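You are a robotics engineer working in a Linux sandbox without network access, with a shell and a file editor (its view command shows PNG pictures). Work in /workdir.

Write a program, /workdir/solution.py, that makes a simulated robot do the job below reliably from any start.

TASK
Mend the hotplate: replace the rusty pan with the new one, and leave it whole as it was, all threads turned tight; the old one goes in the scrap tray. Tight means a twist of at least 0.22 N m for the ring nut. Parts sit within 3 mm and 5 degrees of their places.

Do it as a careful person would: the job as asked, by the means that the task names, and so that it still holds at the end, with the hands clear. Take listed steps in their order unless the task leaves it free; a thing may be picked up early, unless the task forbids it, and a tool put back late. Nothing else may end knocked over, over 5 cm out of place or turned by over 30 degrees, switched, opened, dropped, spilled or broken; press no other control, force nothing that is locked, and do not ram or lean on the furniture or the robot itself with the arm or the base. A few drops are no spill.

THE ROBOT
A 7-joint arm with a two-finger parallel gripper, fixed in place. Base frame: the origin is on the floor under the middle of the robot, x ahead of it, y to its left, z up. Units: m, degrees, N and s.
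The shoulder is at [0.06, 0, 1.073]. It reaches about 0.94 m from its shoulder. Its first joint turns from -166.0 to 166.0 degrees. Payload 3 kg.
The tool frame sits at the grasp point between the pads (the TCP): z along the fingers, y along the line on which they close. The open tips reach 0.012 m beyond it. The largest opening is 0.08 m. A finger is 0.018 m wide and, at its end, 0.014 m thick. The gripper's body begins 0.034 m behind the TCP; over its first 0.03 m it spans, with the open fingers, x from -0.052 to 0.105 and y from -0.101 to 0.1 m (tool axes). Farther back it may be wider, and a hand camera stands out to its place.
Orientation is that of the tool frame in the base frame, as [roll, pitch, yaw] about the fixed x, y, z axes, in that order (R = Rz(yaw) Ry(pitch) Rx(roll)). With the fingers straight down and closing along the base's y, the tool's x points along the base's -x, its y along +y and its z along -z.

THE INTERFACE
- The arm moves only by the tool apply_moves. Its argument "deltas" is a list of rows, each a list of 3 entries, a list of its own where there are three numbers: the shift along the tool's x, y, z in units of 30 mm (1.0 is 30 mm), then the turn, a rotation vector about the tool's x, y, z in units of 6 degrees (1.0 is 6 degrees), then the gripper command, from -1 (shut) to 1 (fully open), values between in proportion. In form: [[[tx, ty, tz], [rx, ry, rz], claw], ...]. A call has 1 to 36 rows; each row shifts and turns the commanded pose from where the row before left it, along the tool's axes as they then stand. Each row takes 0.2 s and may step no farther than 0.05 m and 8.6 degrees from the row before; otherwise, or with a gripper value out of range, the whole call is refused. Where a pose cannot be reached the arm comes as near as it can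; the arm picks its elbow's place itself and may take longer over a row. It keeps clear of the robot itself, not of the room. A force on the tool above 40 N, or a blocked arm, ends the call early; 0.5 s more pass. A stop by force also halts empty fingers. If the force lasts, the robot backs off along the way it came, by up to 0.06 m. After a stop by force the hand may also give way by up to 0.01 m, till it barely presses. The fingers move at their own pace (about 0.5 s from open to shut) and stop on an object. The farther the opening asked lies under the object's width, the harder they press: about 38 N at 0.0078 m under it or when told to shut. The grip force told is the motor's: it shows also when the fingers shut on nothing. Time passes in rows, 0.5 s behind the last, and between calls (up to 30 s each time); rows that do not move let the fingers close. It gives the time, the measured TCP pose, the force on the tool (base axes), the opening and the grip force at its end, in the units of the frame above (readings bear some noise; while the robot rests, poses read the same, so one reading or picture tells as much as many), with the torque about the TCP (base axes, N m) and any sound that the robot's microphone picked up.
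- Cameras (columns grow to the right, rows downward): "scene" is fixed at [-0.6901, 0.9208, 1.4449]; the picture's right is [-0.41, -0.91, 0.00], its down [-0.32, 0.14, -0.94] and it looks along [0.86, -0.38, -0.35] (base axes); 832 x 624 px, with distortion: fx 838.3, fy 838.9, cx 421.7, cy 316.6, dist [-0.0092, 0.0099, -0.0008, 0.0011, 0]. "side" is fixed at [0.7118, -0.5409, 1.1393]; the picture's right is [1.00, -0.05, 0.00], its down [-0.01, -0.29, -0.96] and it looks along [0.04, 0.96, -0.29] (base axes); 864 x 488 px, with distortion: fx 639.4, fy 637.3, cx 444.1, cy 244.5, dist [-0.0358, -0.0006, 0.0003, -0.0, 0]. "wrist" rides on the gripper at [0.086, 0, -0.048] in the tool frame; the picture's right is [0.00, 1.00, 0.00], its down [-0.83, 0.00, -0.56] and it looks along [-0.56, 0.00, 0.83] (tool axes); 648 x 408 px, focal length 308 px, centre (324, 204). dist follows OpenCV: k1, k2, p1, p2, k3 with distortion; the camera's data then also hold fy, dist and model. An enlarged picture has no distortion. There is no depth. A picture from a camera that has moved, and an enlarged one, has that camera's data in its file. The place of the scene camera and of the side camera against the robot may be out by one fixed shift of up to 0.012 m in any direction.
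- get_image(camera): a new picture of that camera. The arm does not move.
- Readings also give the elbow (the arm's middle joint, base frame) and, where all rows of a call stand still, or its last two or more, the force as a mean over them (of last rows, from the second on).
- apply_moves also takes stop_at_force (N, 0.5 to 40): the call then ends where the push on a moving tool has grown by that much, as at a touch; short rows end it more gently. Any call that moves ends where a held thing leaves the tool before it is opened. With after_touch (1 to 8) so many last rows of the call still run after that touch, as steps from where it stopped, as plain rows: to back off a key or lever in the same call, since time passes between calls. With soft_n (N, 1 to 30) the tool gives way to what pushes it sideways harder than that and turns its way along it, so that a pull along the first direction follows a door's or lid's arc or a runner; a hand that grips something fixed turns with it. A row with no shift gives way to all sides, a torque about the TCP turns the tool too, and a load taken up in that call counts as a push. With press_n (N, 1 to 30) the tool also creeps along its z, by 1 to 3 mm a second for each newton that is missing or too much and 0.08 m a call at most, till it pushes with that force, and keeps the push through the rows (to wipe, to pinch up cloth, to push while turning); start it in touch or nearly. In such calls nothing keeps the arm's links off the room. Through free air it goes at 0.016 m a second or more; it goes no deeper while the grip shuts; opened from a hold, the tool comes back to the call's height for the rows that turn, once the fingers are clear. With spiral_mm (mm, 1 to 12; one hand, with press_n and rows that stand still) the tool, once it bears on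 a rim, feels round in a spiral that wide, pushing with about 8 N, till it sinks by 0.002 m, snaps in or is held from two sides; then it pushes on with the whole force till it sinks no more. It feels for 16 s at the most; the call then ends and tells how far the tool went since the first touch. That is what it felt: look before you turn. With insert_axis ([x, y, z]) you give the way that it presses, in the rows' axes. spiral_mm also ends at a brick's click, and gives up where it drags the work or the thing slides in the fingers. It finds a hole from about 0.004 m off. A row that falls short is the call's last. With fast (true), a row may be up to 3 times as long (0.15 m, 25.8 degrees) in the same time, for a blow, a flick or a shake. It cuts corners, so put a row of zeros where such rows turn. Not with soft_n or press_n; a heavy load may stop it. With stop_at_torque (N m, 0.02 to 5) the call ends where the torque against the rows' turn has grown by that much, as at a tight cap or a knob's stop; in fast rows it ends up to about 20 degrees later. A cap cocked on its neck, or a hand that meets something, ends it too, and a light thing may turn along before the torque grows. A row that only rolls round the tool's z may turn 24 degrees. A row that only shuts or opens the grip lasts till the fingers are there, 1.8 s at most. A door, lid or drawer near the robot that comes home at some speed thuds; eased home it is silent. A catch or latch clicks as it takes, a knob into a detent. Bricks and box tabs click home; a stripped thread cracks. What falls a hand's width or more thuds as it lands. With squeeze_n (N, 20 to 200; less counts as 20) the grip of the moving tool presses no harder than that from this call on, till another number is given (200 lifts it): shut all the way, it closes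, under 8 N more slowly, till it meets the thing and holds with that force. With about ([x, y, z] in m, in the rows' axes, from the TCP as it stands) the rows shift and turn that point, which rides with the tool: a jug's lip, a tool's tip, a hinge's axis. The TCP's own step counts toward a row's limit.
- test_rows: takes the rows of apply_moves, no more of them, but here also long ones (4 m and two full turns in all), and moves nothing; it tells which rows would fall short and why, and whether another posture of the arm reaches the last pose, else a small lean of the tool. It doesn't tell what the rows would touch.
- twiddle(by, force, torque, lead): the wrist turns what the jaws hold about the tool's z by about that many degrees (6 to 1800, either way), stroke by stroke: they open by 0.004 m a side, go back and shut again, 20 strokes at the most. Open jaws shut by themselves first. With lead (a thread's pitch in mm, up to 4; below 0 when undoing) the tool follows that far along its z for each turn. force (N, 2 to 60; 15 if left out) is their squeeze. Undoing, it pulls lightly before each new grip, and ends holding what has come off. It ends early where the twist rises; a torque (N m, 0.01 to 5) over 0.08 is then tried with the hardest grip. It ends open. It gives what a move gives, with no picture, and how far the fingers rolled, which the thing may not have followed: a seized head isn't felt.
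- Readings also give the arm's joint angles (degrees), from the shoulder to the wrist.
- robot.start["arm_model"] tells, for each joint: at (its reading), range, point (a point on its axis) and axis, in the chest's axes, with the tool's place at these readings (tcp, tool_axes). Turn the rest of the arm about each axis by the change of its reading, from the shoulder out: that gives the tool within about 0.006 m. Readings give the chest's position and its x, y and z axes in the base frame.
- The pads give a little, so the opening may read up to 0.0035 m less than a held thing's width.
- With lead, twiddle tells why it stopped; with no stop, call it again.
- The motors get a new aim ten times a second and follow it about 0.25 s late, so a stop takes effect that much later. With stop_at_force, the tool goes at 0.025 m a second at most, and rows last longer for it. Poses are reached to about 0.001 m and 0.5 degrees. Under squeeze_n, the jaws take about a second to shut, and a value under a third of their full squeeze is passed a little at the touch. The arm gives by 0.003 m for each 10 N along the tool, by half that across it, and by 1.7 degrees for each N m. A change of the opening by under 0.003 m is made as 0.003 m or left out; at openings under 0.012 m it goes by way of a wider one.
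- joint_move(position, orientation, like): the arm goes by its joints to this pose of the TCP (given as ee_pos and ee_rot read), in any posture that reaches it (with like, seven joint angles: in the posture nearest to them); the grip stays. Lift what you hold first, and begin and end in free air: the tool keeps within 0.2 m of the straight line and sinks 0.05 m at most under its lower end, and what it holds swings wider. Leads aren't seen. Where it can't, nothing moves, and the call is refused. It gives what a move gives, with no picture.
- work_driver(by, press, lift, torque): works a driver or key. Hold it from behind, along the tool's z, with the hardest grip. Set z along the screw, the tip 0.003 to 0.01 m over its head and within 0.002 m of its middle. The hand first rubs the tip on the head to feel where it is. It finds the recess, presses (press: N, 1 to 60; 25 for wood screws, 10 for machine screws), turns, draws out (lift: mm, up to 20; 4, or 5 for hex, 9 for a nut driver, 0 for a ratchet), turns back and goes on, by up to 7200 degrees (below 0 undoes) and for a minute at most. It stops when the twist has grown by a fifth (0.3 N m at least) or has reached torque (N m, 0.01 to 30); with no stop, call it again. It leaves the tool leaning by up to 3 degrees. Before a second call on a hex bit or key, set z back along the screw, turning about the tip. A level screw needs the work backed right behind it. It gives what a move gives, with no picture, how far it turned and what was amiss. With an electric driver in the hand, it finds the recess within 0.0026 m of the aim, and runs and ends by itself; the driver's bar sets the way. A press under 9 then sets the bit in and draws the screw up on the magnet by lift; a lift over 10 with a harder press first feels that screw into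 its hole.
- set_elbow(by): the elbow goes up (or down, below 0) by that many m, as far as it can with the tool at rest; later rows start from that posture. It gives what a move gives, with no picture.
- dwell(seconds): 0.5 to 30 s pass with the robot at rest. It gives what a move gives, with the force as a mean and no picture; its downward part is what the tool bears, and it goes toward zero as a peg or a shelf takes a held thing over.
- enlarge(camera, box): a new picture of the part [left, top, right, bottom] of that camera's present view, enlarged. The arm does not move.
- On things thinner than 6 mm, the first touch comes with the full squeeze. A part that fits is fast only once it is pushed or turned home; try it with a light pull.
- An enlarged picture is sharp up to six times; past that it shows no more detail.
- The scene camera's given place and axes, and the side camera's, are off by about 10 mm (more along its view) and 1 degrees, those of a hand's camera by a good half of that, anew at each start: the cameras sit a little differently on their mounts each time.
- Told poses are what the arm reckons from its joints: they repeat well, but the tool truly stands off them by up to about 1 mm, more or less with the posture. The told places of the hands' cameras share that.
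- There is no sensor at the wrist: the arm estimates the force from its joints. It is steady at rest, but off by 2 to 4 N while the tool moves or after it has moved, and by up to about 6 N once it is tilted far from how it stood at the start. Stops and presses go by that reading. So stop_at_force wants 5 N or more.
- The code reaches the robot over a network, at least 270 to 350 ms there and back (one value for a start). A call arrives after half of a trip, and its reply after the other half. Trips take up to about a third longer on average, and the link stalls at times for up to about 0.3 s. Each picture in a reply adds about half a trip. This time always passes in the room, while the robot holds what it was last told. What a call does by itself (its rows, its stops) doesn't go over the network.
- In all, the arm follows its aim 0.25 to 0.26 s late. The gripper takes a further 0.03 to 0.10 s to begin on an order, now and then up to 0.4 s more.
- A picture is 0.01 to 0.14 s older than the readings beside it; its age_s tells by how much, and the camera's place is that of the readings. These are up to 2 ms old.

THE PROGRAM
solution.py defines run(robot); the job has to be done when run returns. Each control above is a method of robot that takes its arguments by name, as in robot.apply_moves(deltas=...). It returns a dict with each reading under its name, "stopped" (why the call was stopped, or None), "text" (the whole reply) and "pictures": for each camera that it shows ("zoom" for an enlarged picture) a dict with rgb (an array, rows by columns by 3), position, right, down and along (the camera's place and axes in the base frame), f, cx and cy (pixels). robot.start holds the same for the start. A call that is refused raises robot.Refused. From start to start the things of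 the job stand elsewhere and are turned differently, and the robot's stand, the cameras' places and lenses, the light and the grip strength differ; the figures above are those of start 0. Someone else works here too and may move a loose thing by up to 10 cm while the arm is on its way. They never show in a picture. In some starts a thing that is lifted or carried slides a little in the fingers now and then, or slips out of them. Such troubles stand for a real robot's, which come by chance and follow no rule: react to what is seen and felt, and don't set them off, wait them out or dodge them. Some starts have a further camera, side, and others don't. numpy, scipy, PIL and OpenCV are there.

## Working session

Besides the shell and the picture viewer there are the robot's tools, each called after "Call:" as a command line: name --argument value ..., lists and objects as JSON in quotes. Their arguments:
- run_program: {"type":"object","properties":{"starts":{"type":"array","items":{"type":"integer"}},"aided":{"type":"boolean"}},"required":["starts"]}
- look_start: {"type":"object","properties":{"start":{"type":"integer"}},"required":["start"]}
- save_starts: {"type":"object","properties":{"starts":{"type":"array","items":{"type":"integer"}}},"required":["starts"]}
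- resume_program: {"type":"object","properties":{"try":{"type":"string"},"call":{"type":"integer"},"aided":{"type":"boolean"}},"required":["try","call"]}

Start 0 reads:
time_s: 0.0
ee_pos: [0.4136, 0.1895, 1.093]
ee_rot: [180.0, 0.0, -179.8]
ft_force: [0.0, 0.0, 0.0]
moment: [0.0, 0.0, 0.0]
finger_gap: 0.0799
finger_force: 0.1
joint angles: [27.9, -26.7, 0.3, 142.4, 0.1, 64.3, 27.9]
elbow: [-0.0011, -0.032, 1.3919]
chest position: [-0.0001, 0.0, 1.073]
chest axes: [[1.0, -0.0002, 0.0], [0.0002, 1.0, 0.0], [0.0, 0.0, 1.0]]
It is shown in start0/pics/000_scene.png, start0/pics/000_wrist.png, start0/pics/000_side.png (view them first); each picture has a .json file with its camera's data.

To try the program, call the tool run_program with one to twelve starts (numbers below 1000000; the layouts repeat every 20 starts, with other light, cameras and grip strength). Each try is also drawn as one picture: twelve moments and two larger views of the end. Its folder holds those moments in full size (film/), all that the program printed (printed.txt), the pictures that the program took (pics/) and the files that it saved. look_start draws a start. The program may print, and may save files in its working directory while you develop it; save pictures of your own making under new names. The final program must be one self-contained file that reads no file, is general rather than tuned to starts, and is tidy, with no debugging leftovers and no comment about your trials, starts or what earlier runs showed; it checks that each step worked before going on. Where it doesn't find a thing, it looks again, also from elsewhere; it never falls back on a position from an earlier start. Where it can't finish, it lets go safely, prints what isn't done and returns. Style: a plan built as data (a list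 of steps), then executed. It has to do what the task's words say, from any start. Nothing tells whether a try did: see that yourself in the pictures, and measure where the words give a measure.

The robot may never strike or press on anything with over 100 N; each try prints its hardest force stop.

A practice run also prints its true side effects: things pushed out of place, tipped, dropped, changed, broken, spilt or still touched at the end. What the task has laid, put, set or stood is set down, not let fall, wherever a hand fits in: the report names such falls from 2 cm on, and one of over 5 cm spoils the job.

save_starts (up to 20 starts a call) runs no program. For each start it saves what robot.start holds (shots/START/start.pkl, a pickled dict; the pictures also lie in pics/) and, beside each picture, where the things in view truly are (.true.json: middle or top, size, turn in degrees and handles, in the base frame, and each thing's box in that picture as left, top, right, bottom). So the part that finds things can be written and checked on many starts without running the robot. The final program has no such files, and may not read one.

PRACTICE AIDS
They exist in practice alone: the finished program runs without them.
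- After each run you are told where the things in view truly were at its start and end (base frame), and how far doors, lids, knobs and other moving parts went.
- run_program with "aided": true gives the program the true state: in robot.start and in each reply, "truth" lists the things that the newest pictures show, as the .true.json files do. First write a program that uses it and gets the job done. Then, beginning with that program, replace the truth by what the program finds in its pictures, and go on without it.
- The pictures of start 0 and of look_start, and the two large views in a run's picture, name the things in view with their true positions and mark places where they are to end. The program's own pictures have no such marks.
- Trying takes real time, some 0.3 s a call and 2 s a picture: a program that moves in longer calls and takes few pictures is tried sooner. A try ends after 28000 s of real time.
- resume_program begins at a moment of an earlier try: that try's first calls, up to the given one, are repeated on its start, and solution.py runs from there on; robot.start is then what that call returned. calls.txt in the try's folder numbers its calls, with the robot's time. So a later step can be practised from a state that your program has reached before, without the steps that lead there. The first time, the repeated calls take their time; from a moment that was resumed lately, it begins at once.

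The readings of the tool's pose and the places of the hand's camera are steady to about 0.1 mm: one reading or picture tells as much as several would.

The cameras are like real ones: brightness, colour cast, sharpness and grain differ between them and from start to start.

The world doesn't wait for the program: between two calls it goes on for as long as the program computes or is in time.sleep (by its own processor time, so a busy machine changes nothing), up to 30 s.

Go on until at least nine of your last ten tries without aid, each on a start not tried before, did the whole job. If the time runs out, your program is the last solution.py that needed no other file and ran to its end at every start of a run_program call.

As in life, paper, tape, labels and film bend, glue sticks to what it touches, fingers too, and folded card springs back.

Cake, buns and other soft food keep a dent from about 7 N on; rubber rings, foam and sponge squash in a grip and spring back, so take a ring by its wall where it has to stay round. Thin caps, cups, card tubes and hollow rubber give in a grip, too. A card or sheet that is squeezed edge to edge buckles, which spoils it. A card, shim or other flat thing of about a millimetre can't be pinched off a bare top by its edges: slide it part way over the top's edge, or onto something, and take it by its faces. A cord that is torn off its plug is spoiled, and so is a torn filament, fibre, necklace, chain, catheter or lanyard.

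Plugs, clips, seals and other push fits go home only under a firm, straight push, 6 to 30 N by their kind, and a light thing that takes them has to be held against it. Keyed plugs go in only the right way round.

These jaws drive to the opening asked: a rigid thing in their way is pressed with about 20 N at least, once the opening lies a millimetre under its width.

```bash
cd /workdir; ls -laR . | head -50; for f in start0/pics/*.json; do echo $f; cat $f; echo; done; nproc; free -g; python3 -c "import cv2, numpy, scipy; print(cv2.__version__, numpy.__version__, scipy.__version__)"
```

```text
.:
total 16
drwxr-xr-x  4 agent agent 4096 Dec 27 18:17 .
drwxr-xr-x 22 root  root  4096 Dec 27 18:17 ..
drwxr-xr-x  2 agent agent 4096 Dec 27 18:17 pics
drwxr-xr-x  3 agent agent 4096 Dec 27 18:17 start0

./pics:
total 8
drwxr-xr-x 2 agent agent 4096 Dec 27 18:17 .
drwxr-xr-x 4 agent agent 4096 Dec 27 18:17 ..

./start0:
total 12
drwxr-xr-x 3 agent agent 4096 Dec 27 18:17 .
drwxr-xr-x 4 agent agent 4096 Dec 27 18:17 ..
drwxr-xr-x 2 agent agent 4096 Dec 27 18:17 pics

./start0/pics:
total 1760
drwxr-xr-x 2 agent agent   4096 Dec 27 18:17 .
drwxr-xr-x 3 agent agent   4096 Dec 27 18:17 ..
-rw-r--r-- 1 agent agent    278 Jan  1  1970 000_scene.json
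-rw-r--r-- 1 agent agent 688770 Jan  1  1970 000_scene.png
-rw-r--r-- 1 agent agent    275 Jan  1  1970 000_side.json
-rw-r--r-- 1 agent agent 691042 Jan  1  1970 000_side.png
-rw-r--r-- 1 agent agent    194 Jan  1  1970 000_wrist.json
-rw-r--r-- 1 agent agent 396173 Jan  1  1970 000_wrist.png
start0/pics/000_scene.json
{"position": [-0.6901, 0.9208, 1.4449], "right": [-0.4062, -0.9138, 0.0], "down": [-0.316, 0.1405, -0.9383], "along": [0.8574, -0.3811, -0.3458], "f": 838.3, "cx": 421.7, "cy": 316.6, "fy": 838.9, "dist": [-0.0092, 0.0099, -0.0008, 0.0011, 0], "model": "radial", "age_s": 0.072}
start0/pics/000_side.json
{"position": [0.7118, -0.5409, 1.1393], "right": [0.999, -0.0451, 0.0], "down": [-0.0129, -0.2851, -0.9584], "along": [0.0432, 0.9574, -0.2854], "f": 639.4, "cx": 444.1, "cy": 244.5, "fy": 637.3, "dist": [-0.0358, -0.0006, 0.0003, -0.0, 0], "model": "radial", "age_s": 0.046}
start0/pics/000_wrist.json
{"position": [0.3276, 0.188, 1.1404], "right": [-0.0041, 1.0, -0.0015], "down": [0.8266, 0.0042, 0.5629], "along": [0.5629, 0.001, -0.8266], "f": 307.7, "cx": 324.0, "cy": 204.0, "age_s": 0.038}
2
               total        used        free      shared  buff/cache   available
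Mem:               3           0           3           0           0           3
Swap:              0           0           0
4.12.0 2.3.5 1.16.1
```

View /workdir/start0/pics/000_scene.png

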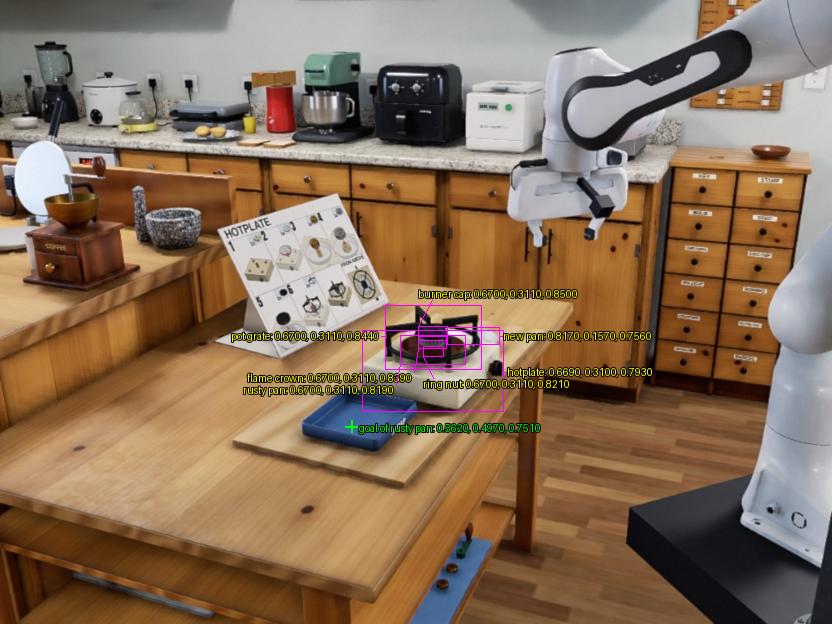

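View /workdir/start0/pics/000_wrist.png

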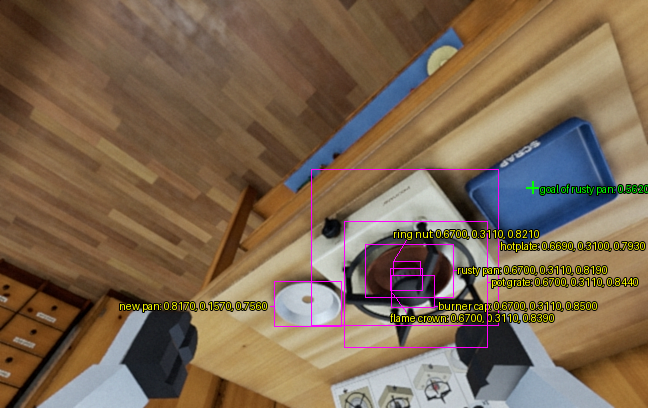

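View /workdir/start0/pics/000_side.png

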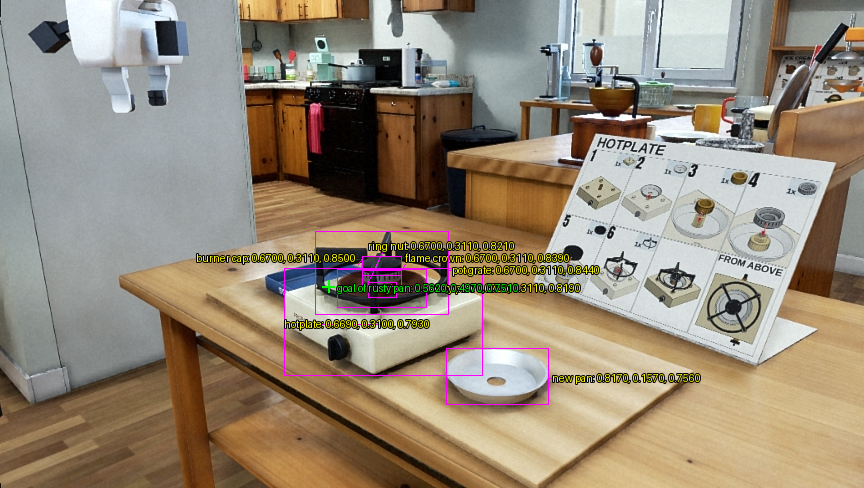

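Call:
save_starts --starts '[0,1,2,3,4,5,6,7,8,9,10,11,12,13,14,15,16,17,18,19]'

```text
shots/0: start.pkl, pics/000_scene.true.json, pics/000_wrist.true.json, pics/000_side.true.json
shots/1: start.pkl, pics/000_scene.true.json, pics/000_wrist.true.json, pics/000_side.true.json
shots/2: start.pkl, pics/000_scene.true.json, pics/000_wrist.true.json, pics/000_side.true.json
shots/3: start.pkl, pics/000_scene.true.json, pics/000_wrist.true.json, pics/000_side.true.json
shots/4: start.pkl, pics/000_scene.true.json, pics/000_wrist.true.json, pics/000_side.true.json
shots/5: start.pkl, pics/000_scene.true.json, pics/000_wrist.true.json, pics/000_side.true.json
shots/6: start.pkl, pics/000_scene.true.json, pics/000_wrist.true.json, pics/000_side.true.json
shots/7: start.pkl, pics/000_scene.true.json, pics/000_wrist.true.json, pics/000_side.true.json
shots/8: start.pkl, pics/000_scene.true.json, pics/000_wrist.true.json, pics/000_side.true.json
shots/9: start.pkl, pics/000_scene.true.json, pics/000_wrist.true.json, pics/000_side.true.json
shots/10: start.pkl, pics/000_scene.true.json, pics/000_wrist.true.json, pics/000_side.true.json
shots/11: start.pkl, pics/000_scene.true.json, pics/000_wrist.true.json, pics/000_side.true.json
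shots/12: start.pkl, pics/000_scene.true.json, pics/000_wrist.true.json, pics/000_side.true.json
shots/13: start.pkl, pics/000_scene.true.json, pics/000_wrist.true.json, pics/000_side.true.json
shots/14: start.pkl, pics/000_scene.true.json, pics/000_wrist.true.json, pics/000_side.true.json
shots/15: start.pkl, pics/000_scene.true.json, pics/000_wrist.true.json, pics/000_side.true.json
shots/16: start.pkl, pics/000_scene.true.json, pics/000_wrist.true.json, pics/000_side.true.json
shots/17: start.pkl, pics/000_scene.true.json, pics/000_wrist.true.json, pics/000_side.true.json
shots/18: start.pkl, pics/000_scene.true.json, pics/000_wrist.true.json, pics/000_side.true.json
shots/19: start.pkl, pics/000_scene.true.json, pics/000_wrist.true.json, pics/000_side.true.json
```

```bash
cd /workdir; ls -R shots/0; cat shots/0/pics/000_wrist.true.json; echo; cat shots/0/pics/000_scene.true.json; python3 -c "
import pickle
s=pickle.load(open('shots/0/start.pkl','rb'))
for k,v in s.items():
    if k=='pictures':
        for c,p in v.items(): print(c,{a:(b.shape if a=='rgb' else b) for a,b in p.items()})
    else: print(k,v)
"
```

```text
shots/0:
pics
start.pkl

shots/0/pics:
000_scene.json
000_scene.png
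000_scene.true.json
000_side.json
000_side.png
000_side.true.json
000_wrist.json
000_wrist.png
000_wrist.true.json
{"time_s": 0.0, "things": [{"name": "hotplate", "centre": [0.669, 0.31, 0.793], "size": [0.21, 0.25, 0.093], "yaw": -49.0, "tilt": 0, "foot_top_z": [0.747, 0.84], "box": [311, 169, 498, 325]}, {"name": "new pan", "centre": [0.817, 0.157, 0.756], "size": [0.124, 0.124, 0.018], "yaw": -93.0, "tilt": 0, "foot_top_z": [0.747, 0.765], "box": [274, 281, 341, 326]}, {"name": "flame crown", "centre": [0.67, 0.311, 0.839], "size": [0.052, 0.052, 0.02], "yaw": -49.0, "tilt": 0, "foot_top_z": [0.829, 0.849], "box": [390, 268, 422, 290]}, {"name": "burner cap", "centre": [0.67, 0.311, 0.85], "size": [0.055, 0.055, 0.016], "yaw": -49.0, "tilt": 0, "foot_top_z": [0.842, 0.858], "box": [391, 275, 434, 307]}, {"name": "pot grate", "centre": [0.67, 0.311, 0.844], "size": [0.18, 0.18, 0.068], "yaw": -49.0, "tilt": 0, "foot_top_z": [0.81, 0.878], "box": [344, 221, 487, 347]}, {"name": "ring nut", "centre": [0.67, 0.311, 0.821], "size": [0.037, 0.037, 0.016], "yaw": -49.0, "tilt": 0, "foot_top_z": [0.813, 0.829], "box": [393, 261, 420, 275]}, {"name": "rusty pan", "centre": [0.67, 0.311, 0.819], "size": [0.124, 0.124, 0.018], "yaw": -49.0, "tilt": 0, "foot_top_z": [0.81, 0.828], "box": [365, 244, 453, 297]}, {"name": "scrap tray", "top": [0.562, 0.497, 0.751], "size": [0.152, 0.142], "yaw": -48.0}]}
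{"time_s": 0.0, "things": [{"name": "hotplate", "centre": [0.669, 0.31, 0.793], "size": [0.21, 0.25, 0.093], "yaw": -49.0, "tilt": 0, "foot_top_z": [0.747, 0.84], "box": [362, 330, 503, 411]}, {"name": "new pan", "centre": [0.817, 0.157, 0.756], "size": [0.124, 0.124, 0.018], "yaw": -93.0, "tilt": 0, "foot_top_z": [0.747, 0.765], "box": [447, 327, 499, 344]}, {"name": "flame crown", "centre": [0.67, 0.311, 0.839], "size": [0.052, 0.052, 0.02], "yaw": -49.0, "tilt": 0, "foot_top_z": [0.829, 0.849], "box": [418, 336, 446, 348]}, {"name": "burner cap", "centre": [0.67, 0.311, 0.85], "size": [0.055, 0.055, 0.016], "yaw": -49.0, "tilt": 0, "foot_top_z": [0.842, 0.858], "box": [418, 326, 447, 340]}, {"name": "pot grate", "centre": [0.67, 0.311, 0.844], "size": [0.18, 0.18, 0.068], "yaw": -49.0, "tilt": 0, "foot_top_z": [0.81, 0.878], "box": [385, 305, 481, 369]}, {"name": "ring nut", "centre": [0.67, 0.311, 0.821], "size": [0.037, 0.037, 0.016], "yaw": -49.0, "tilt": 0, "foot_top_z": [0.813, 0.829], "box": [423, 346, 443, 356]}, {"name": "rusty pan", "centre": [0.67, 0.311, 0.819], "size": [0.124, 0.124, 0.018], "yaw": -49.0, "tilt": 0, "foot_top_z": [0.81, 0.828], "box": [400, 335, 465, 364]}, {"name": "scrap tray", "top": [0.562, 0.497, 0.751], "size": [0.152, 0.142], "yaw": -48.0}]}stopped None
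text time_s: 0.0
ee_pos: [0.4136, 0.1895, 1.093]
ee_rot: [180.0, 0.0, -179.8]
ft_force: [0.0, 0.0, 0.0]
moment: [0.0, 0.0, 0.0]
finger_gap: 0.0799
finger_force: 0.1
joint angles: [27.9, -26.7, 0.3, 142.4, 0.1, 64.3, 27.9]
elbow: [-0.0011, -0.032, 1.3919]
chest position: [-0.0001, 0.0, 1.073]
chest axes: [[1.0, -0.0002, 0.0], [0.0002, 1.0, 0.0], [0.0, 0.0, 1.0]]
time_s 0.0
ee_pos [0.4136, 0.1895, 1.093]
ee_rot [180.0, 0.0, -179.8]
ft_force [0.0, 0.0, 0.0]
moment [0.0, 0.0, 0.0]
finger_gap 0.0799
finger_force 0.1
joint angles [27.9, -26.7, 0.3, 142.4, 0.1, 64.3, 27.9]
elbow [-0.0011, -0.032, 1.3919]
chest position [-0.0001, 0.0, 1.073]
chest axes [[1.0, -0.0002, 0.0], [0.0002, 1.0, 0.0], [0.0, 0.0, 1.0]]
scene {'position': array([-0.6901,  0.9208,  1.4449]), 'right': array([-0.4062, -0.9138,  0.    ]), 'down': array([-0.316 ,  0.1405, -0.9383]), 'along': array([ 0.8574, -0.3811, -0.3458]), 'f': 838.3, 'cx': 421.7, 'cy': 316.6, 'fy': 838.9, 'dist': array([-0.0092,  0.0099, -0.0008,  0.0011,  0.    ]), 'model': 'radial', 'age_s': 0.072, 'rgb': (624, 832, 3)}
wrist {'position': array([0.3276, 0.188 , 1.1404]), 'right': array([-0.0041,  1.    , -0.0015]), 'down': array([0.8266, 0.0042, 0.5629]), 'along': array([ 0.5629,  0.001 , -0.8266]), 'f': 307.7, 'cx': 324.0, 'cy': 204.0, 'age_s': 0.038, 'rgb': (408, 648, 3)}
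side {'position': array([ 0.7118, -0.5409,  1.1393]), 'right': array([ 0.999 , -0.0451,  0.    ]), 'down': array([-0.0129, -0.2851, -0.9584]), 'along': array([ 0.0432,  0.9574, -0.2854]), 'f': 639.4, 'cx': 444.1, 'cy': 244.5, 'fy': 637.3, 'dist': array([-0.0358, -0.0006,  0.0003, -0.    ,  0.    ]), 'model': 'radial', 'age_s': 0.046, 'rgb': (488, 864, 3)}
arm_model {'at': [27.87, -26.73, 0.31, 142.43, 0.13, 64.35, 27.92], 'range': [[-164.0, 164.0], [-99.0, 99.0], [-164.0, 164.0], [6.0, 174.0], [-164.0, 164.0], [-33.0, 179.0], [-209.0, 119.0]], 'point': [[0.06, 0.0, 0.0], [0.06, 0.0, 0.0], [-0.0656, -0.0664, 0.2822], [-0.0007, -0.0316, 0.3193], [0.336, 0.1483, 0.2271], [0.336, 0.1483, 0.2271], [0.4136, 0.1897, 0.12]], 'axis': [[0.0, 0.0, 1.0], [-0.4675, 0.884, 0.0], [-0.3976, -0.2102, 0.8932], [-0.4718, 0.8817, -0.0025], [0.795, 0.4241, -0.4338], [-0.4709, 0.8822, -0.0004], [-0.0007, -0.0008, -1.0]], 'slides': [False, False, False, False, False, False, False], 'tcp': [0.4135, 0.1896, 0.02], 'tool_axes': [[-1.0, -0.0031, 0.0007], [-0.0031, 1.0, -0.0008], [-0.0007, -0.0008, -1.0]]}
```

```bash
cd /workdir; cat > summ.py <<'E'
import pickle,json,glob,numpy as np
for i in range(20):
    s=pickle.load(open(f'shots/{i}/start.pkl','rb'))
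    th={}
    for f in glob.glob(f'shots/{i}/pics/*.true.json'):
        for t in json.load(open(f))['things']: th[t['name']]=t
    print('---',i,s['ee_pos'],s['ee_rot'],s['joint angles'],s['chest position'],list(s['pictures']), s['pictures']['wrist']['f'], s['pictures']['wrist']['rgb'].shape)
    for n,t in th.items():
        print('   ',n,t.get('centre',t.get('top')),t['size'],t['yaw'],t.get('foot_top_z'))
E
python3 summ.py
```

```text
--- 0 [0.4136, 0.1895, 1.093] [180.0, 0.0, -179.8] [27.9, -26.7, 0.3, 142.4, 0.1, 64.3, 27.9] [-0.0001, 0.0, 1.073] ['scene', 'wrist', 'side'] 307.7 (408, 648, 3)
    hotplate [0.669, 0.31, 0.793] [0.21, 0.25, 0.093] -49.0 [0.747, 0.84]
    new pan [0.817, 0.157, 0.756] [0.124, 0.124, 0.018] -93.0 [0.747, 0.765]
    flame crown [0.67, 0.311, 0.839] [0.052, 0.052, 0.02] -49.0 [0.829, 0.849]
    burner cap [0.67, 0.311, 0.85] [0.055, 0.055, 0.016] -49.0 [0.842, 0.858]
    pot grate [0.67, 0.311, 0.844] [0.18, 0.18, 0.068] -49.0 [0.81, 0.878]
    ring nut [0.67, 0.311, 0.821] [0.037, 0.037, 0.016] -49.0 [0.813, 0.829]
    rusty pan [0.67, 0.311, 0.819] [0.124, 0.124, 0.018] -49.0 [0.81, 0.828]
    scrap tray [0.562, 0.497, 0.751] [0.152, 0.142] -48.0 None
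--- 1 [0.3817, -0.0262, 1.0852] [180.0, 0.0, 180.0] [4.1, -42.7, -7.8, 154.6, -5.7, 67.9, 0.5] [0.0, -0.0001, 1.0729] ['scene', 'wrist', 'side'] 307.7 (408, 648, 3)
    hotplate [0.536, 0.332, 0.793] [0.21, 0.25, 0.093] -45.0 [0.747, 0.84]
    new pan [0.604, 0.136, 0.756] [0.124, 0.124, 0.018] 141.0 [0.747, 0.765]
    flame crown [0.537, 0.333, 0.839] [0.052, 0.052, 0.02] -45.0 [0.829, 0.849]
    burner cap [0.537, 0.333, 0.85] [0.055, 0.055, 0.016] -45.0 [0.842, 0.858]
    pot grate [0.537, 0.333, 0.844] [0.18, 0.18, 0.068] -45.0 [0.81, 0.878]
    ring nut [0.537, 0.333, 0.821] [0.037, 0.037, 0.016] -45.0 [0.813, 0.829]
    rusty pan [0.537, 0.333, 0.819] [0.124, 0.124, 0.018] -45.0 [0.81, 0.828]
    scrap tray [0.352, 0.464, 0.751] [0.152, 0.142] -45.0 None
--- 2 [0.4578, -0.0627, 1.0716] [180.0, 0.0, 180.0] [-6.9, -25.5, -2.0, 144.6, -1.0, 60.8, -8.1] [-0.0, -0.0001, 1.0732] ['scene', 'wrist', 'side'] 307.7 (408, 648, 3)
    hotplate [0.569, 0.302, 0.793] [0.21, 0.25, 0.093] -43.0 [0.747, 0.84]
    new pan [0.706, 0.136, 0.756] [0.124, 0.124, 0.018] -43.0 [0.747, 0.765]
    flame crown [0.57, 0.303, 0.839] [0.052, 0.052, 0.02] -43.0 [0.829, 0.849]
    burner cap [0.57, 0.303, 0.85] [0.055, 0.055, 0.016] -43.0 [0.842, 0.858]
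    pot grate [0.57, 0.303, 0.844] [0.18, 0.18, 0.068] -43.0 [0.81, 0.878]
    ring nut [0.57, 0.303, 0.821] [0.037, 0.037, 0.016] -43.0 [0.813, 0.829]
    rusty pan [0.57, 0.303, 0.819] [0.124, 0.124, 0.018] -43.0 [0.81, 0.828]
    scrap tray [0.427, 0.464, 0.751] [0.152, 0.142] -46.0 None
--- 3 [0.391, 0.1246, 1.0554] [-180.0, -0.1, -180.0] [24.5, -34.1, -3.6, 153.7, -2.4, 60.4, 22.7] [0.0, 0.0, 1.073] ['scene', 'wrist', 'side'] 307.7 (408, 648, 3)
    hotplate [0.503, 0.362, 0.793] [0.21, 0.25, 0.093] -52.0 [0.747, 0.84]
    new pan [0.675, 0.257, 0.756] [0.124, 0.124, 0.018] -44.0 [0.747, 0.765]
    flame crown [0.504, 0.362, 0.839] [0.052, 0.052, 0.02] -52.0 [0.829, 0.849]
    burner cap [0.504, 0.362, 0.85] [0.055, 0.055, 0.016] -52.0 [0.842, 0.858]
    pot grate [0.504, 0.362, 0.844] [0.18, 0.18, 0.068] -52.0 [0.81, 0.878]
    ring nut [0.504, 0.362, 0.821] [0.037, 0.037, 0.016] -52.0 [0.813, 0.829]
    rusty pan [0.504, 0.362, 0.819] [0.124, 0.124, 0.018] -52.0 [0.81, 0.828]
    maple pastry board [0.538, 0.396, 0.741] [0.72, 0.33, 0.012] -44.0 [0.735, 0.747]
--- 4 [0.464, 0.1413, 1.025] [180.0, 0.0, 180.0] [18.3, -17.3, 1.0, 144.6, 0.4, 52.7, 19.0] [-0.0, -0.0001, 1.0729] ['scene', 'wrist', 'side'] 307.7 (408, 648, 3)
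    hotplate [0.631, 0.349, 0.793] [0.21, 0.25, 0.093] -43.0 [0.747, 0.84]
    new pan [0.814, 0.232, 0.756] [0.124, 0.124, 0.018] -39.0 [0.747, 0.765]
    flame crown [0.632, 0.349, 0.839] [0.052, 0.052, 0.02] -43.0 [0.829, 0.849]
    burner cap [0.632, 0.349, 0.85] [0.055, 0.055, 0.016] -43.0 [0.842, 0.858]
    pot grate [0.632, 0.349, 0.844] [0.18, 0.18, 0.068] -43.0 [0.81, 0.878]
    ring nut [0.632, 0.349, 0.821] [0.037, 0.037, 0.016] -43.0 [0.813, 0.829]
    rusty pan [0.632, 0.349, 0.819] [0.124, 0.124, 0.018] -43.0 [0.81, 0.828]
    scrap tray [0.439, 0.454, 0.759] [0.16, 0.15, 0.025] -44.0 [0.747, 0.772]
    maple pastry board [0.605, 0.309, 0.741] [0.72, 0.33, 0.012] -44.0 [0.735, 0.747]
--- 5 [0.4058, 0.2181, 1.0776] [-180.0, 0.0, -180.0] [32.1, -24.5, 0.2, 143.0, 0.1, 61.5, 32.2] [-0.0001, -0.0001, 1.073] ['scene', 'wrist', 'side'] 307.7 (408, 648, 3)
    hotplate [0.656, 0.342, 0.793] [0.21, 0.25, 0.093] -48.0 [0.747, 0.84]
    new pan [0.77, 0.177, 0.756] [0.124, 0.124, 0.018] 130.0 [0.747, 0.765]
    flame crown [0.657, 0.343, 0.839] [0.052, 0.052, 0.02] -48.0 [0.829, 0.849]
    burner cap [0.657, 0.343, 0.85] [0.055, 0.055, 0.016] -48.0 [0.842, 0.858]
    pot grate [0.657, 0.343, 0.844] [0.18, 0.18, 0.068] -48.0 [0.81, 0.878]
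    ring nut [0.657, 0.343, 0.821] [0.037, 0.037, 0.016] -48.0 [0.813, 0.829]
    rusty pan [0.657, 0.343, 0.819] [0.124, 0.124, 0.018] -48.0 [0.81, 0.828]
    scrap tray [0.528, 0.527, 0.751] [0.152, 0.142] -47.0 None
--- 6 [0.1311, 0.4335, 1.0725] [180.0, 0.0, 180.0] [79.1, -18.6, 1.5, 138.4, 0.5, 60.2, 80.3] [0.0001, -0.0, 1.0731] ['scene', 'wrist', 'side'] 307.7 (408, 648, 3)
    hotplate [0.591, 0.336, 0.793] [0.21, 0.25, 0.093] -42.0 [0.747, 0.84]
    new pan [0.828, 0.26, 0.756] [0.124, 0.124, 0.018] -82.0 [0.747, 0.765]
    flame crown [0.592, 0.337, 0.839] [0.052, 0.052, 0.02] -42.0 [0.829, 0.849]
    burner cap [0.592, 0.337, 0.85] [0.055, 0.055, 0.016] -42.0 [0.842, 0.858]
    pot grate [0.592, 0.337, 0.844] [0.18, 0.18, 0.068] -42.0 [0.81, 0.878]
    ring nut [0.592, 0.337, 0.821] [0.037, 0.037, 0.016] -42.0 [0.813, 0.829]
    rusty pan [0.592, 0.337, 0.819] [0.124, 0.124, 0.018] -42.0 [0.81, 0.828]
    scrap tray [0.462, 0.503, 0.751] [0.152, 0.142] -46.0 None
--- 7 [0.4419, -0.0902, 1.0703] [-180.0, 0.0, 180.0] [-12.0, -27.3, -1.2, 146.3, -0.6, 61.0, -12.7] [0.0002, -0.0001, 1.0732] ['scene', 'wrist', 'side'] 307.7 (408, 648, 3)
    hotplate [0.608, 0.281, 0.793] [0.21, 0.25, 0.093] -46.0 [0.747, 0.84]
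    new pan [0.74, 0.157, 0.756] [0.124, 0.124, 0.018] -46.0 [0.747, 0.765]
    flame crown [0.608, 0.282, 0.839] [0.052, 0.052, 0.02] -46.0 [0.829, 0.849]
    burner cap [0.608, 0.282, 0.85] [0.055, 0.055, 0.016] -46.0 [0.842, 0.858]
    pot grate [0.608, 0.282, 0.844] [0.18, 0.18, 0.068] -46.0 [0.81, 0.878]
    ring nut [0.608, 0.282, 0.821] [0.037, 0.037, 0.016] -46.0 [0.813, 0.829]
    rusty pan [0.608, 0.282, 0.819] [0.124, 0.124, 0.018] -46.0 [0.81, 0.828]
--- 8 [0.4191, 0.3208, 1.073] [180.0, 0.0, 180.0] [41.1, -11.2, 0.6, 131.0, 0.1, 60.3, 41.7] [-0.0, 0.0, 1.0729] ['scene', 'wrist', 'side'] 307.7 (408, 648, 3)
    hotplate [0.566, 0.281, 0.793] [0.21, 0.25, 0.093] -50.0 [0.747, 0.84]
    new pan [0.791, 0.206, 0.756] [0.124, 0.124, 0.018] 138.0 [0.747, 0.765]
    flame crown [0.567, 0.282, 0.839] [0.052, 0.052, 0.02] -50.0 [0.829, 0.849]
    burner cap [0.567, 0.282, 0.85] [0.055, 0.055, 0.016] -50.0 [0.842, 0.858]
    pot grate [0.567, 0.282, 0.844] [0.18, 0.18, 0.068] -50.0 [0.81, 0.878]
    ring nut [0.567, 0.282, 0.821] [0.037, 0.037, 0.016] -50.0 [0.813, 0.829]
    rusty pan [0.567, 0.282, 0.819] [0.124, 0.124, 0.018] -50.0 [0.81, 0.828]
    scrap tray [0.45, 0.469, 0.759] [0.16, 0.15, 0.025] -47.0 [0.747, 0.772]
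    maple pastry board [0.608, 0.315, 0.741] [0.72, 0.33, 0.012] -47.0 [0.735, 0.747]
--- 9 [0.1171, 0.3929, 1.0676] [180.0, 0.0, 180.0] [78.0, -26.3, 3.5, 145.9, 1.8, 60.4, 80.2] [-0.0, -0.0001, 1.0731] ['scene', 'wrist', 'side'] 307.7 (408, 648, 3)
    hotplate [0.619, 0.46, 0.793] [0.21, 0.25, 0.093] -40.0 [0.747, 0.84]
    new pan [0.783, 0.357, 0.756] [0.124, 0.124, 0.018] -45.0 [0.747, 0.765]
    flame crown [0.619, 0.461, 0.839] [0.052, 0.052, 0.02] -40.0 [0.829, 0.849]
    burner cap [0.619, 0.461, 0.85] [0.055, 0.055, 0.016] -40.0 [0.842, 0.858]
    pot grate [0.619, 0.461, 0.844] [0.18, 0.18, 0.068] -40.0 [0.81, 0.878]
    ring nut [0.619, 0.461, 0.821] [0.037, 0.037, 0.016] -40.0 [0.813, 0.829]
    rusty pan [0.619, 0.461, 0.819] [0.124, 0.124, 0.018] -40.0 [0.81, 0.828]
    scrap tray [0.484, 0.645, 0.751] [0.152, 0.142] -45.0 None
--- 10 [0.4622, 0.0767, 1.036] [180.0, -0.1, 179.9] [9.7, -21.6, 1.1, 146.8, 0.5, 54.9, 10.5] [0.0, -0.0, 1.073] ['scene', 'wrist', 'side'] 307.7 (408, 648, 3)
    hotplate [0.627, 0.375, 0.793] [0.21, 0.25, 0.093] -39.0 [0.747, 0.84]
    new pan [0.792, 0.269, 0.756] [0.124, 0.124, 0.018] -44.0 [0.747, 0.765]
    flame crown [0.627, 0.376, 0.839] [0.052, 0.052, 0.02] -39.0 [0.829, 0.849]
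    burner cap [0.627, 0.376, 0.85] [0.055, 0.055, 0.016] -39.0 [0.842, 0.858]
    pot grate [0.627, 0.376, 0.844] [0.18, 0.18, 0.068] -39.0 [0.81, 0.878]
    ring nut [0.627, 0.376, 0.821] [0.037, 0.037, 0.016] -39.0 [0.813, 0.829]
    rusty pan [0.627, 0.376, 0.819] [0.124, 0.124, 0.018] -39.0 [0.81, 0.828]
    scrap tray [0.491, 0.554, 0.751] [0.152, 0.142] -44.0 None
--- 11 [0.3743, 0.4158, 1.0404] [-180.0, 0.0, 179.9] [52.6, -2.5, 0.3, 126.3, 0.0, 56.3, 53.0] [-0.0001, -0.0001, 1.0729] ['scene', 'wrist', 'side'] 307.7 (408, 648, 3)
    hotplate [0.535, 0.393, 0.793] [0.21, 0.25, 0.093] -49.0 [0.747, 0.84]
    new pan [0.673, 0.226, 0.756] [0.124, 0.124, 0.018] 108.0 [0.747, 0.765]
    flame crown [0.536, 0.394, 0.839] [0.052, 0.052, 0.02] -49.0 [0.829, 0.849]
    burner cap [0.536, 0.394, 0.85] [0.055, 0.055, 0.016] -49.0 [0.842, 0.858]
    pot grate [0.536, 0.394, 0.844] [0.18, 0.18, 0.068] -49.0 [0.81, 0.878]
    ring nut [0.536, 0.394, 0.821] [0.037, 0.037, 0.016] -49.0 [0.813, 0.829]
    rusty pan [0.536, 0.394, 0.819] [0.124, 0.124, 0.018] -49.0 [0.81, 0.828]
    scrap tray [0.417, 0.573, 0.759] [0.16, 0.15, 0.025] -48.0 [0.747, 0.772]
    maple pastry board [0.572, 0.417, 0.741] [0.72, 0.33, 0.012] -48.0 [0.735, 0.747]
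--- 12 [0.3542, 0.3778, 1.0241] [180.0, 0.0, -180.0] [51.9, -8.5, 0.2, 135.7, 0.0, 52.8, 52.1] [0.0, 0.0, 1.073] ['scene', 'wrist', 'side'] 307.7 (408, 648, 3)
    hotplate [0.722, 0.45, 0.793] [0.21, 0.25, 0.093] -38.0 [0.747, 0.84]
    new pan [0.838, 0.27, 0.756] [0.124, 0.124, 0.018] 122.0 [0.747, 0.765]
    flame crown [0.723, 0.451, 0.839] [0.052, 0.052, 0.02] -38.0 [0.829, 0.849]
    burner cap [0.723, 0.451, 0.85] [0.055, 0.055, 0.016] -38.0 [0.842, 0.858]
    pot grate [0.723, 0.451, 0.844] [0.18, 0.18, 0.068] -38.0 [0.81, 0.878]
    ring nut [0.723, 0.451, 0.821] [0.037, 0.037, 0.016] -38.0 [0.813, 0.829]
    rusty pan [0.723, 0.451, 0.819] [0.124, 0.124, 0.018] -38.0 [0.81, 0.828]
    scrap tray [0.543, 0.573, 0.759] [0.16, 0.15, 0.025] -43.0 [0.747, 0.772]
--- 13 [0.3764, 0.2751, 1.0929] [-179.9, 0.0, 179.9] [40.1, -23.3, 0.8, 139.6, 0.3, 63.8, 40.8] [0.0001, -0.0001, 1.0731] ['scene', 'wrist', 'side'] 307.7 (408, 648, 3)
    hotplate [0.625, 0.425, 0.793] [0.21, 0.25, 0.093] -43.0 [0.747, 0.84]
    new pan [0.72, 0.198, 0.756] [0.124, 0.124, 0.018] 140.0 [0.747, 0.765]
    flame crown [0.626, 0.426, 0.839] [0.052, 0.052, 0.02] -43.0 [0.829, 0.849]
    burner cap [0.626, 0.426, 0.85] [0.055, 0.055, 0.016] -43.0 [0.842, 0.858]
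    pot grate [0.626, 0.426, 0.844] [0.18, 0.18, 0.068] -43.0 [0.81, 0.878]
    ring nut [0.626, 0.426, 0.821] [0.037, 0.037, 0.016] -43.0 [0.813, 0.829]
    rusty pan [0.626, 0.426, 0.819] [0.124, 0.124, 0.018] -43.0 [0.81, 0.828]
    scrap tray [0.438, 0.519, 0.759] [0.16, 0.15, 0.025] -43.0 [0.747, 0.772]
    maple pastry board [0.606, 0.376, 0.741] [0.72, 0.33, 0.012] -43.0 [0.735, 0.747]
--- 14 [0.417, 0.1793, 1.087] [180.0, -0.1, -180.0] [26.6, -26.8, 0.1, 143.4, 0.0, 63.5, 26.7] [0.0001, -0.0, 1.0727] ['scene', 'wrist', 'side'] 307.7 (408, 648, 3)
    hotplate [0.73, 0.377, 0.793] [0.21, 0.25, 0.093] -52.0 [0.747, 0.84]
    new pan [0.862, 0.22, 0.756] [0.124, 0.124, 0.018] 58.0 [0.747, 0.765]
    flame crown [0.731, 0.378, 0.839] [0.052, 0.052, 0.02] -52.0 [0.829, 0.849]
    burner cap [0.731, 0.378, 0.85] [0.055, 0.055, 0.016] -52.0 [0.842, 0.858]
    pot grate [0.731, 0.378, 0.844] [0.18, 0.18, 0.068] -52.0 [0.81, 0.878]
    ring nut [0.731, 0.378, 0.821] [0.037, 0.037, 0.016] -52.0 [0.813, 0.829]
    rusty pan [0.731, 0.378, 0.819] [0.124, 0.124, 0.018] -52.0 [0.81, 0.828]
    scrap tray [0.551, 0.498, 0.751] [0.152, 0.142] -47.0 None
--- 15 [0.1783, 0.5073, 1.0808] [-180.0, 0.0, 180.0] [76.1, -4.9, 0.8, 122.9, 0.1, 62.1, 76.8] [0.0002, 0.0, 1.0729] ['scene', 'wrist', 'side'] 307.7 (408, 648, 3)
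    hotplate [0.585, 0.411, 0.793] [0.21, 0.25, 0.093] -44.0 [0.747, 0.84]
    new pan [0.68, 0.24, 0.756] [0.124, 0.124, 0.018] -44.0 [0.747, 0.765]
    flame crown [0.585, 0.412, 0.839] [0.052, 0.052, 0.02] -44.0 [0.829, 0.849]
    burner cap [0.585, 0.412, 0.85] [0.055, 0.055, 0.016] -44.0 [0.842, 0.858]
    pot grate [0.585, 0.412, 0.844] [0.18, 0.18, 0.068] -44.0 [0.81, 0.878]
    ring nut [0.585, 0.412, 0.821] [0.037, 0.037, 0.016] -44.0 [0.813, 0.829]
    rusty pan [0.585, 0.412, 0.819] [0.124, 0.124, 0.018] -44.0 [0.81, 0.828]
    scrap tray [0.376, 0.523, 0.759] [0.16, 0.15, 0.025] -44.0 [0.747, 0.772]
--- 16 [0.2136, 0.4062, 1.0968] [-180.0, 0.0, 179.9] [68.5, -20.8, 0.8, 136.7, 0.3, 64.1, 69.1] [-0.0, 0.0001, 1.0729] ['scene', 'wrist', 'side'] 307.7 (408, 648, 3)
    hotplate [0.66, 0.322, 0.793] [0.21, 0.25, 0.093] -43.0 [0.747, 0.84]
    new pan [0.782, 0.133, 0.756] [0.124, 0.124, 0.018] -57.0 [0.747, 0.765]
    flame crown [0.661, 0.322, 0.839] [0.052, 0.052, 0.02] -43.0 [0.829, 0.849]
    burner cap [0.661, 0.322, 0.85] [0.055, 0.055, 0.016] -43.0 [0.842, 0.858]
    pot grate [0.661, 0.322, 0.844] [0.18, 0.18, 0.068] -43.0 [0.81, 0.878]
    ring nut [0.661, 0.322, 0.821] [0.037, 0.037, 0.016] -43.0 [0.813, 0.829]
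    rusty pan [0.661, 0.322, 0.819] [0.124, 0.124, 0.018] -43.0 [0.81, 0.828]
    scrap tray [0.472, 0.428, 0.759] [0.16, 0.15, 0.025] -46.0 [0.747, 0.772]
--- 17 [0.4683, -0.0129, 1.0958] [-179.9, -0.1, 179.9] [-0.2, -25.5, -1.4, 140.9, -0.8, 64.6, -1.1] [0.0001, 0.0, 1.0729] ['scene', 'wrist', 'side'] 307.7 (408, 648, 3)
    hotplate [0.695, 0.394, 0.793] [0.21, 0.25, 0.093] -44.0 [0.747, 0.84]
    new pan [0.79, 0.192, 0.756] [0.124, 0.124, 0.018] -77.0 [0.747, 0.765]
    flame crown [0.696, 0.395, 0.839] [0.052, 0.052, 0.02] -44.0 [0.829, 0.849]
    burner cap [0.696, 0.395, 0.85] [0.055, 0.055, 0.016] -44.0 [0.842, 0.858]
    pot grate [0.696, 0.395, 0.844] [0.18, 0.18, 0.068] -44.0 [0.81, 0.878]
    ring nut [0.696, 0.395, 0.821] [0.037, 0.037, 0.016] -44.0 [0.813, 0.829]
    rusty pan [0.696, 0.395, 0.819] [0.124, 0.124, 0.018] -44.0 [0.81, 0.828]
    scrap tray [0.506, 0.515, 0.751] [0.152, 0.142] -43.0 None
--- 18 [0.3038, 0.4087, 1.123] [180.0, 0.0, -180.0] [59.1, -14.4, 0.1, 126.8, 0.0, 67.6, 59.2] [0.0002, 0.0002, 1.0731] ['scene', 'wrist', 'side'] 307.7 (408, 648, 3)
    hotplate [0.652, 0.402, 0.793] [0.21, 0.25, 0.093] -45.0 [0.747, 0.84]
    new pan [0.743, 0.229, 0.756] [0.124, 0.124, 0.018] -48.0 [0.747, 0.765]
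    flame crown [0.653, 0.403, 0.839] [0.052, 0.052, 0.02] -45.0 [0.829, 0.849]
    burner cap [0.653, 0.403, 0.85] [0.055, 0.055, 0.016] -45.0 [0.842, 0.858]
    pot grate [0.653, 0.403, 0.844] [0.18, 0.18, 0.068] -45.0 [0.81, 0.878]
    ring nut [0.653, 0.403, 0.821] [0.037, 0.037, 0.016] -45.0 [0.813, 0.829]
    rusty pan [0.653, 0.403, 0.819] [0.124, 0.124, 0.018] -45.0 [0.81, 0.828]
    scrap tray [0.459, 0.532, 0.759] [0.16, 0.15, 0.025] -48.0 [0.747, 0.772]
--- 19 [0.0974, 0.383, 1.0223] [180.0, 0.0, -180.0] [76.3, -25.4, 8.1, 152.1, 4.4, 53.2, 81.0] [-0.0001, 0.0001, 1.0731] ['scene', 'wrist', 'side'] 307.7 (408, 648, 3)
    hotplate [0.446, 0.41, 0.793] [0.21, 0.25, 0.093] -42.0 [0.747, 0.84]
    new pan [0.581, 0.275, 0.756] [0.124, 0.124, 0.018] 131.0 [0.747, 0.765]
    flame crown [0.447, 0.411, 0.839] [0.052, 0.052, 0.02] -42.0 [0.829, 0.849]
    burner cap [0.447, 0.411, 0.85] [0.055, 0.055, 0.016] -42.0 [0.842, 0.858]
    pot grate [0.447, 0.411, 0.844] [0.18, 0.18, 0.068] -42.0 [0.81, 0.878]
    ring nut [0.447, 0.411, 0.821] [0.037, 0.037, 0.016] -42.0 [0.813, 0.829]
    rusty pan [0.447, 0.411, 0.819] [0.124, 0.124, 0.018] -42.0 [0.81, 0.828]
    scrap tray [0.326, 0.589, 0.759] [0.16, 0.15, 0.025] -44.0 [0.747, 0.772]
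```

```bash
cd /workdir; cat > mont.py <<'E'
import pickle,cv2,numpy as np
for cam in ['wrist','scene','side']:
    ims=[]
    for i in range(20):
        s=pickle.load(open(f'shots/{i}/start.pkl','rb'))
        im=s['pictures'][cam]['rgb'][:,:,::-1].copy()
        im=cv2.resize(im,(486,306) if cam!='scene' else (480,360),interpolation=cv2.INTER_AREA)
        cv2.putText(im,str(i),(5,25),0,0.9,(0,255,0),2)
        ims.append(im)
    cv2.imwrite(f'pics/m_{cam}.png',np.vstack([np.hstack(ims[r*4:r*4+4]) for r in range(5)]))
E
python3 mont.py
```

```text
(no output)
```

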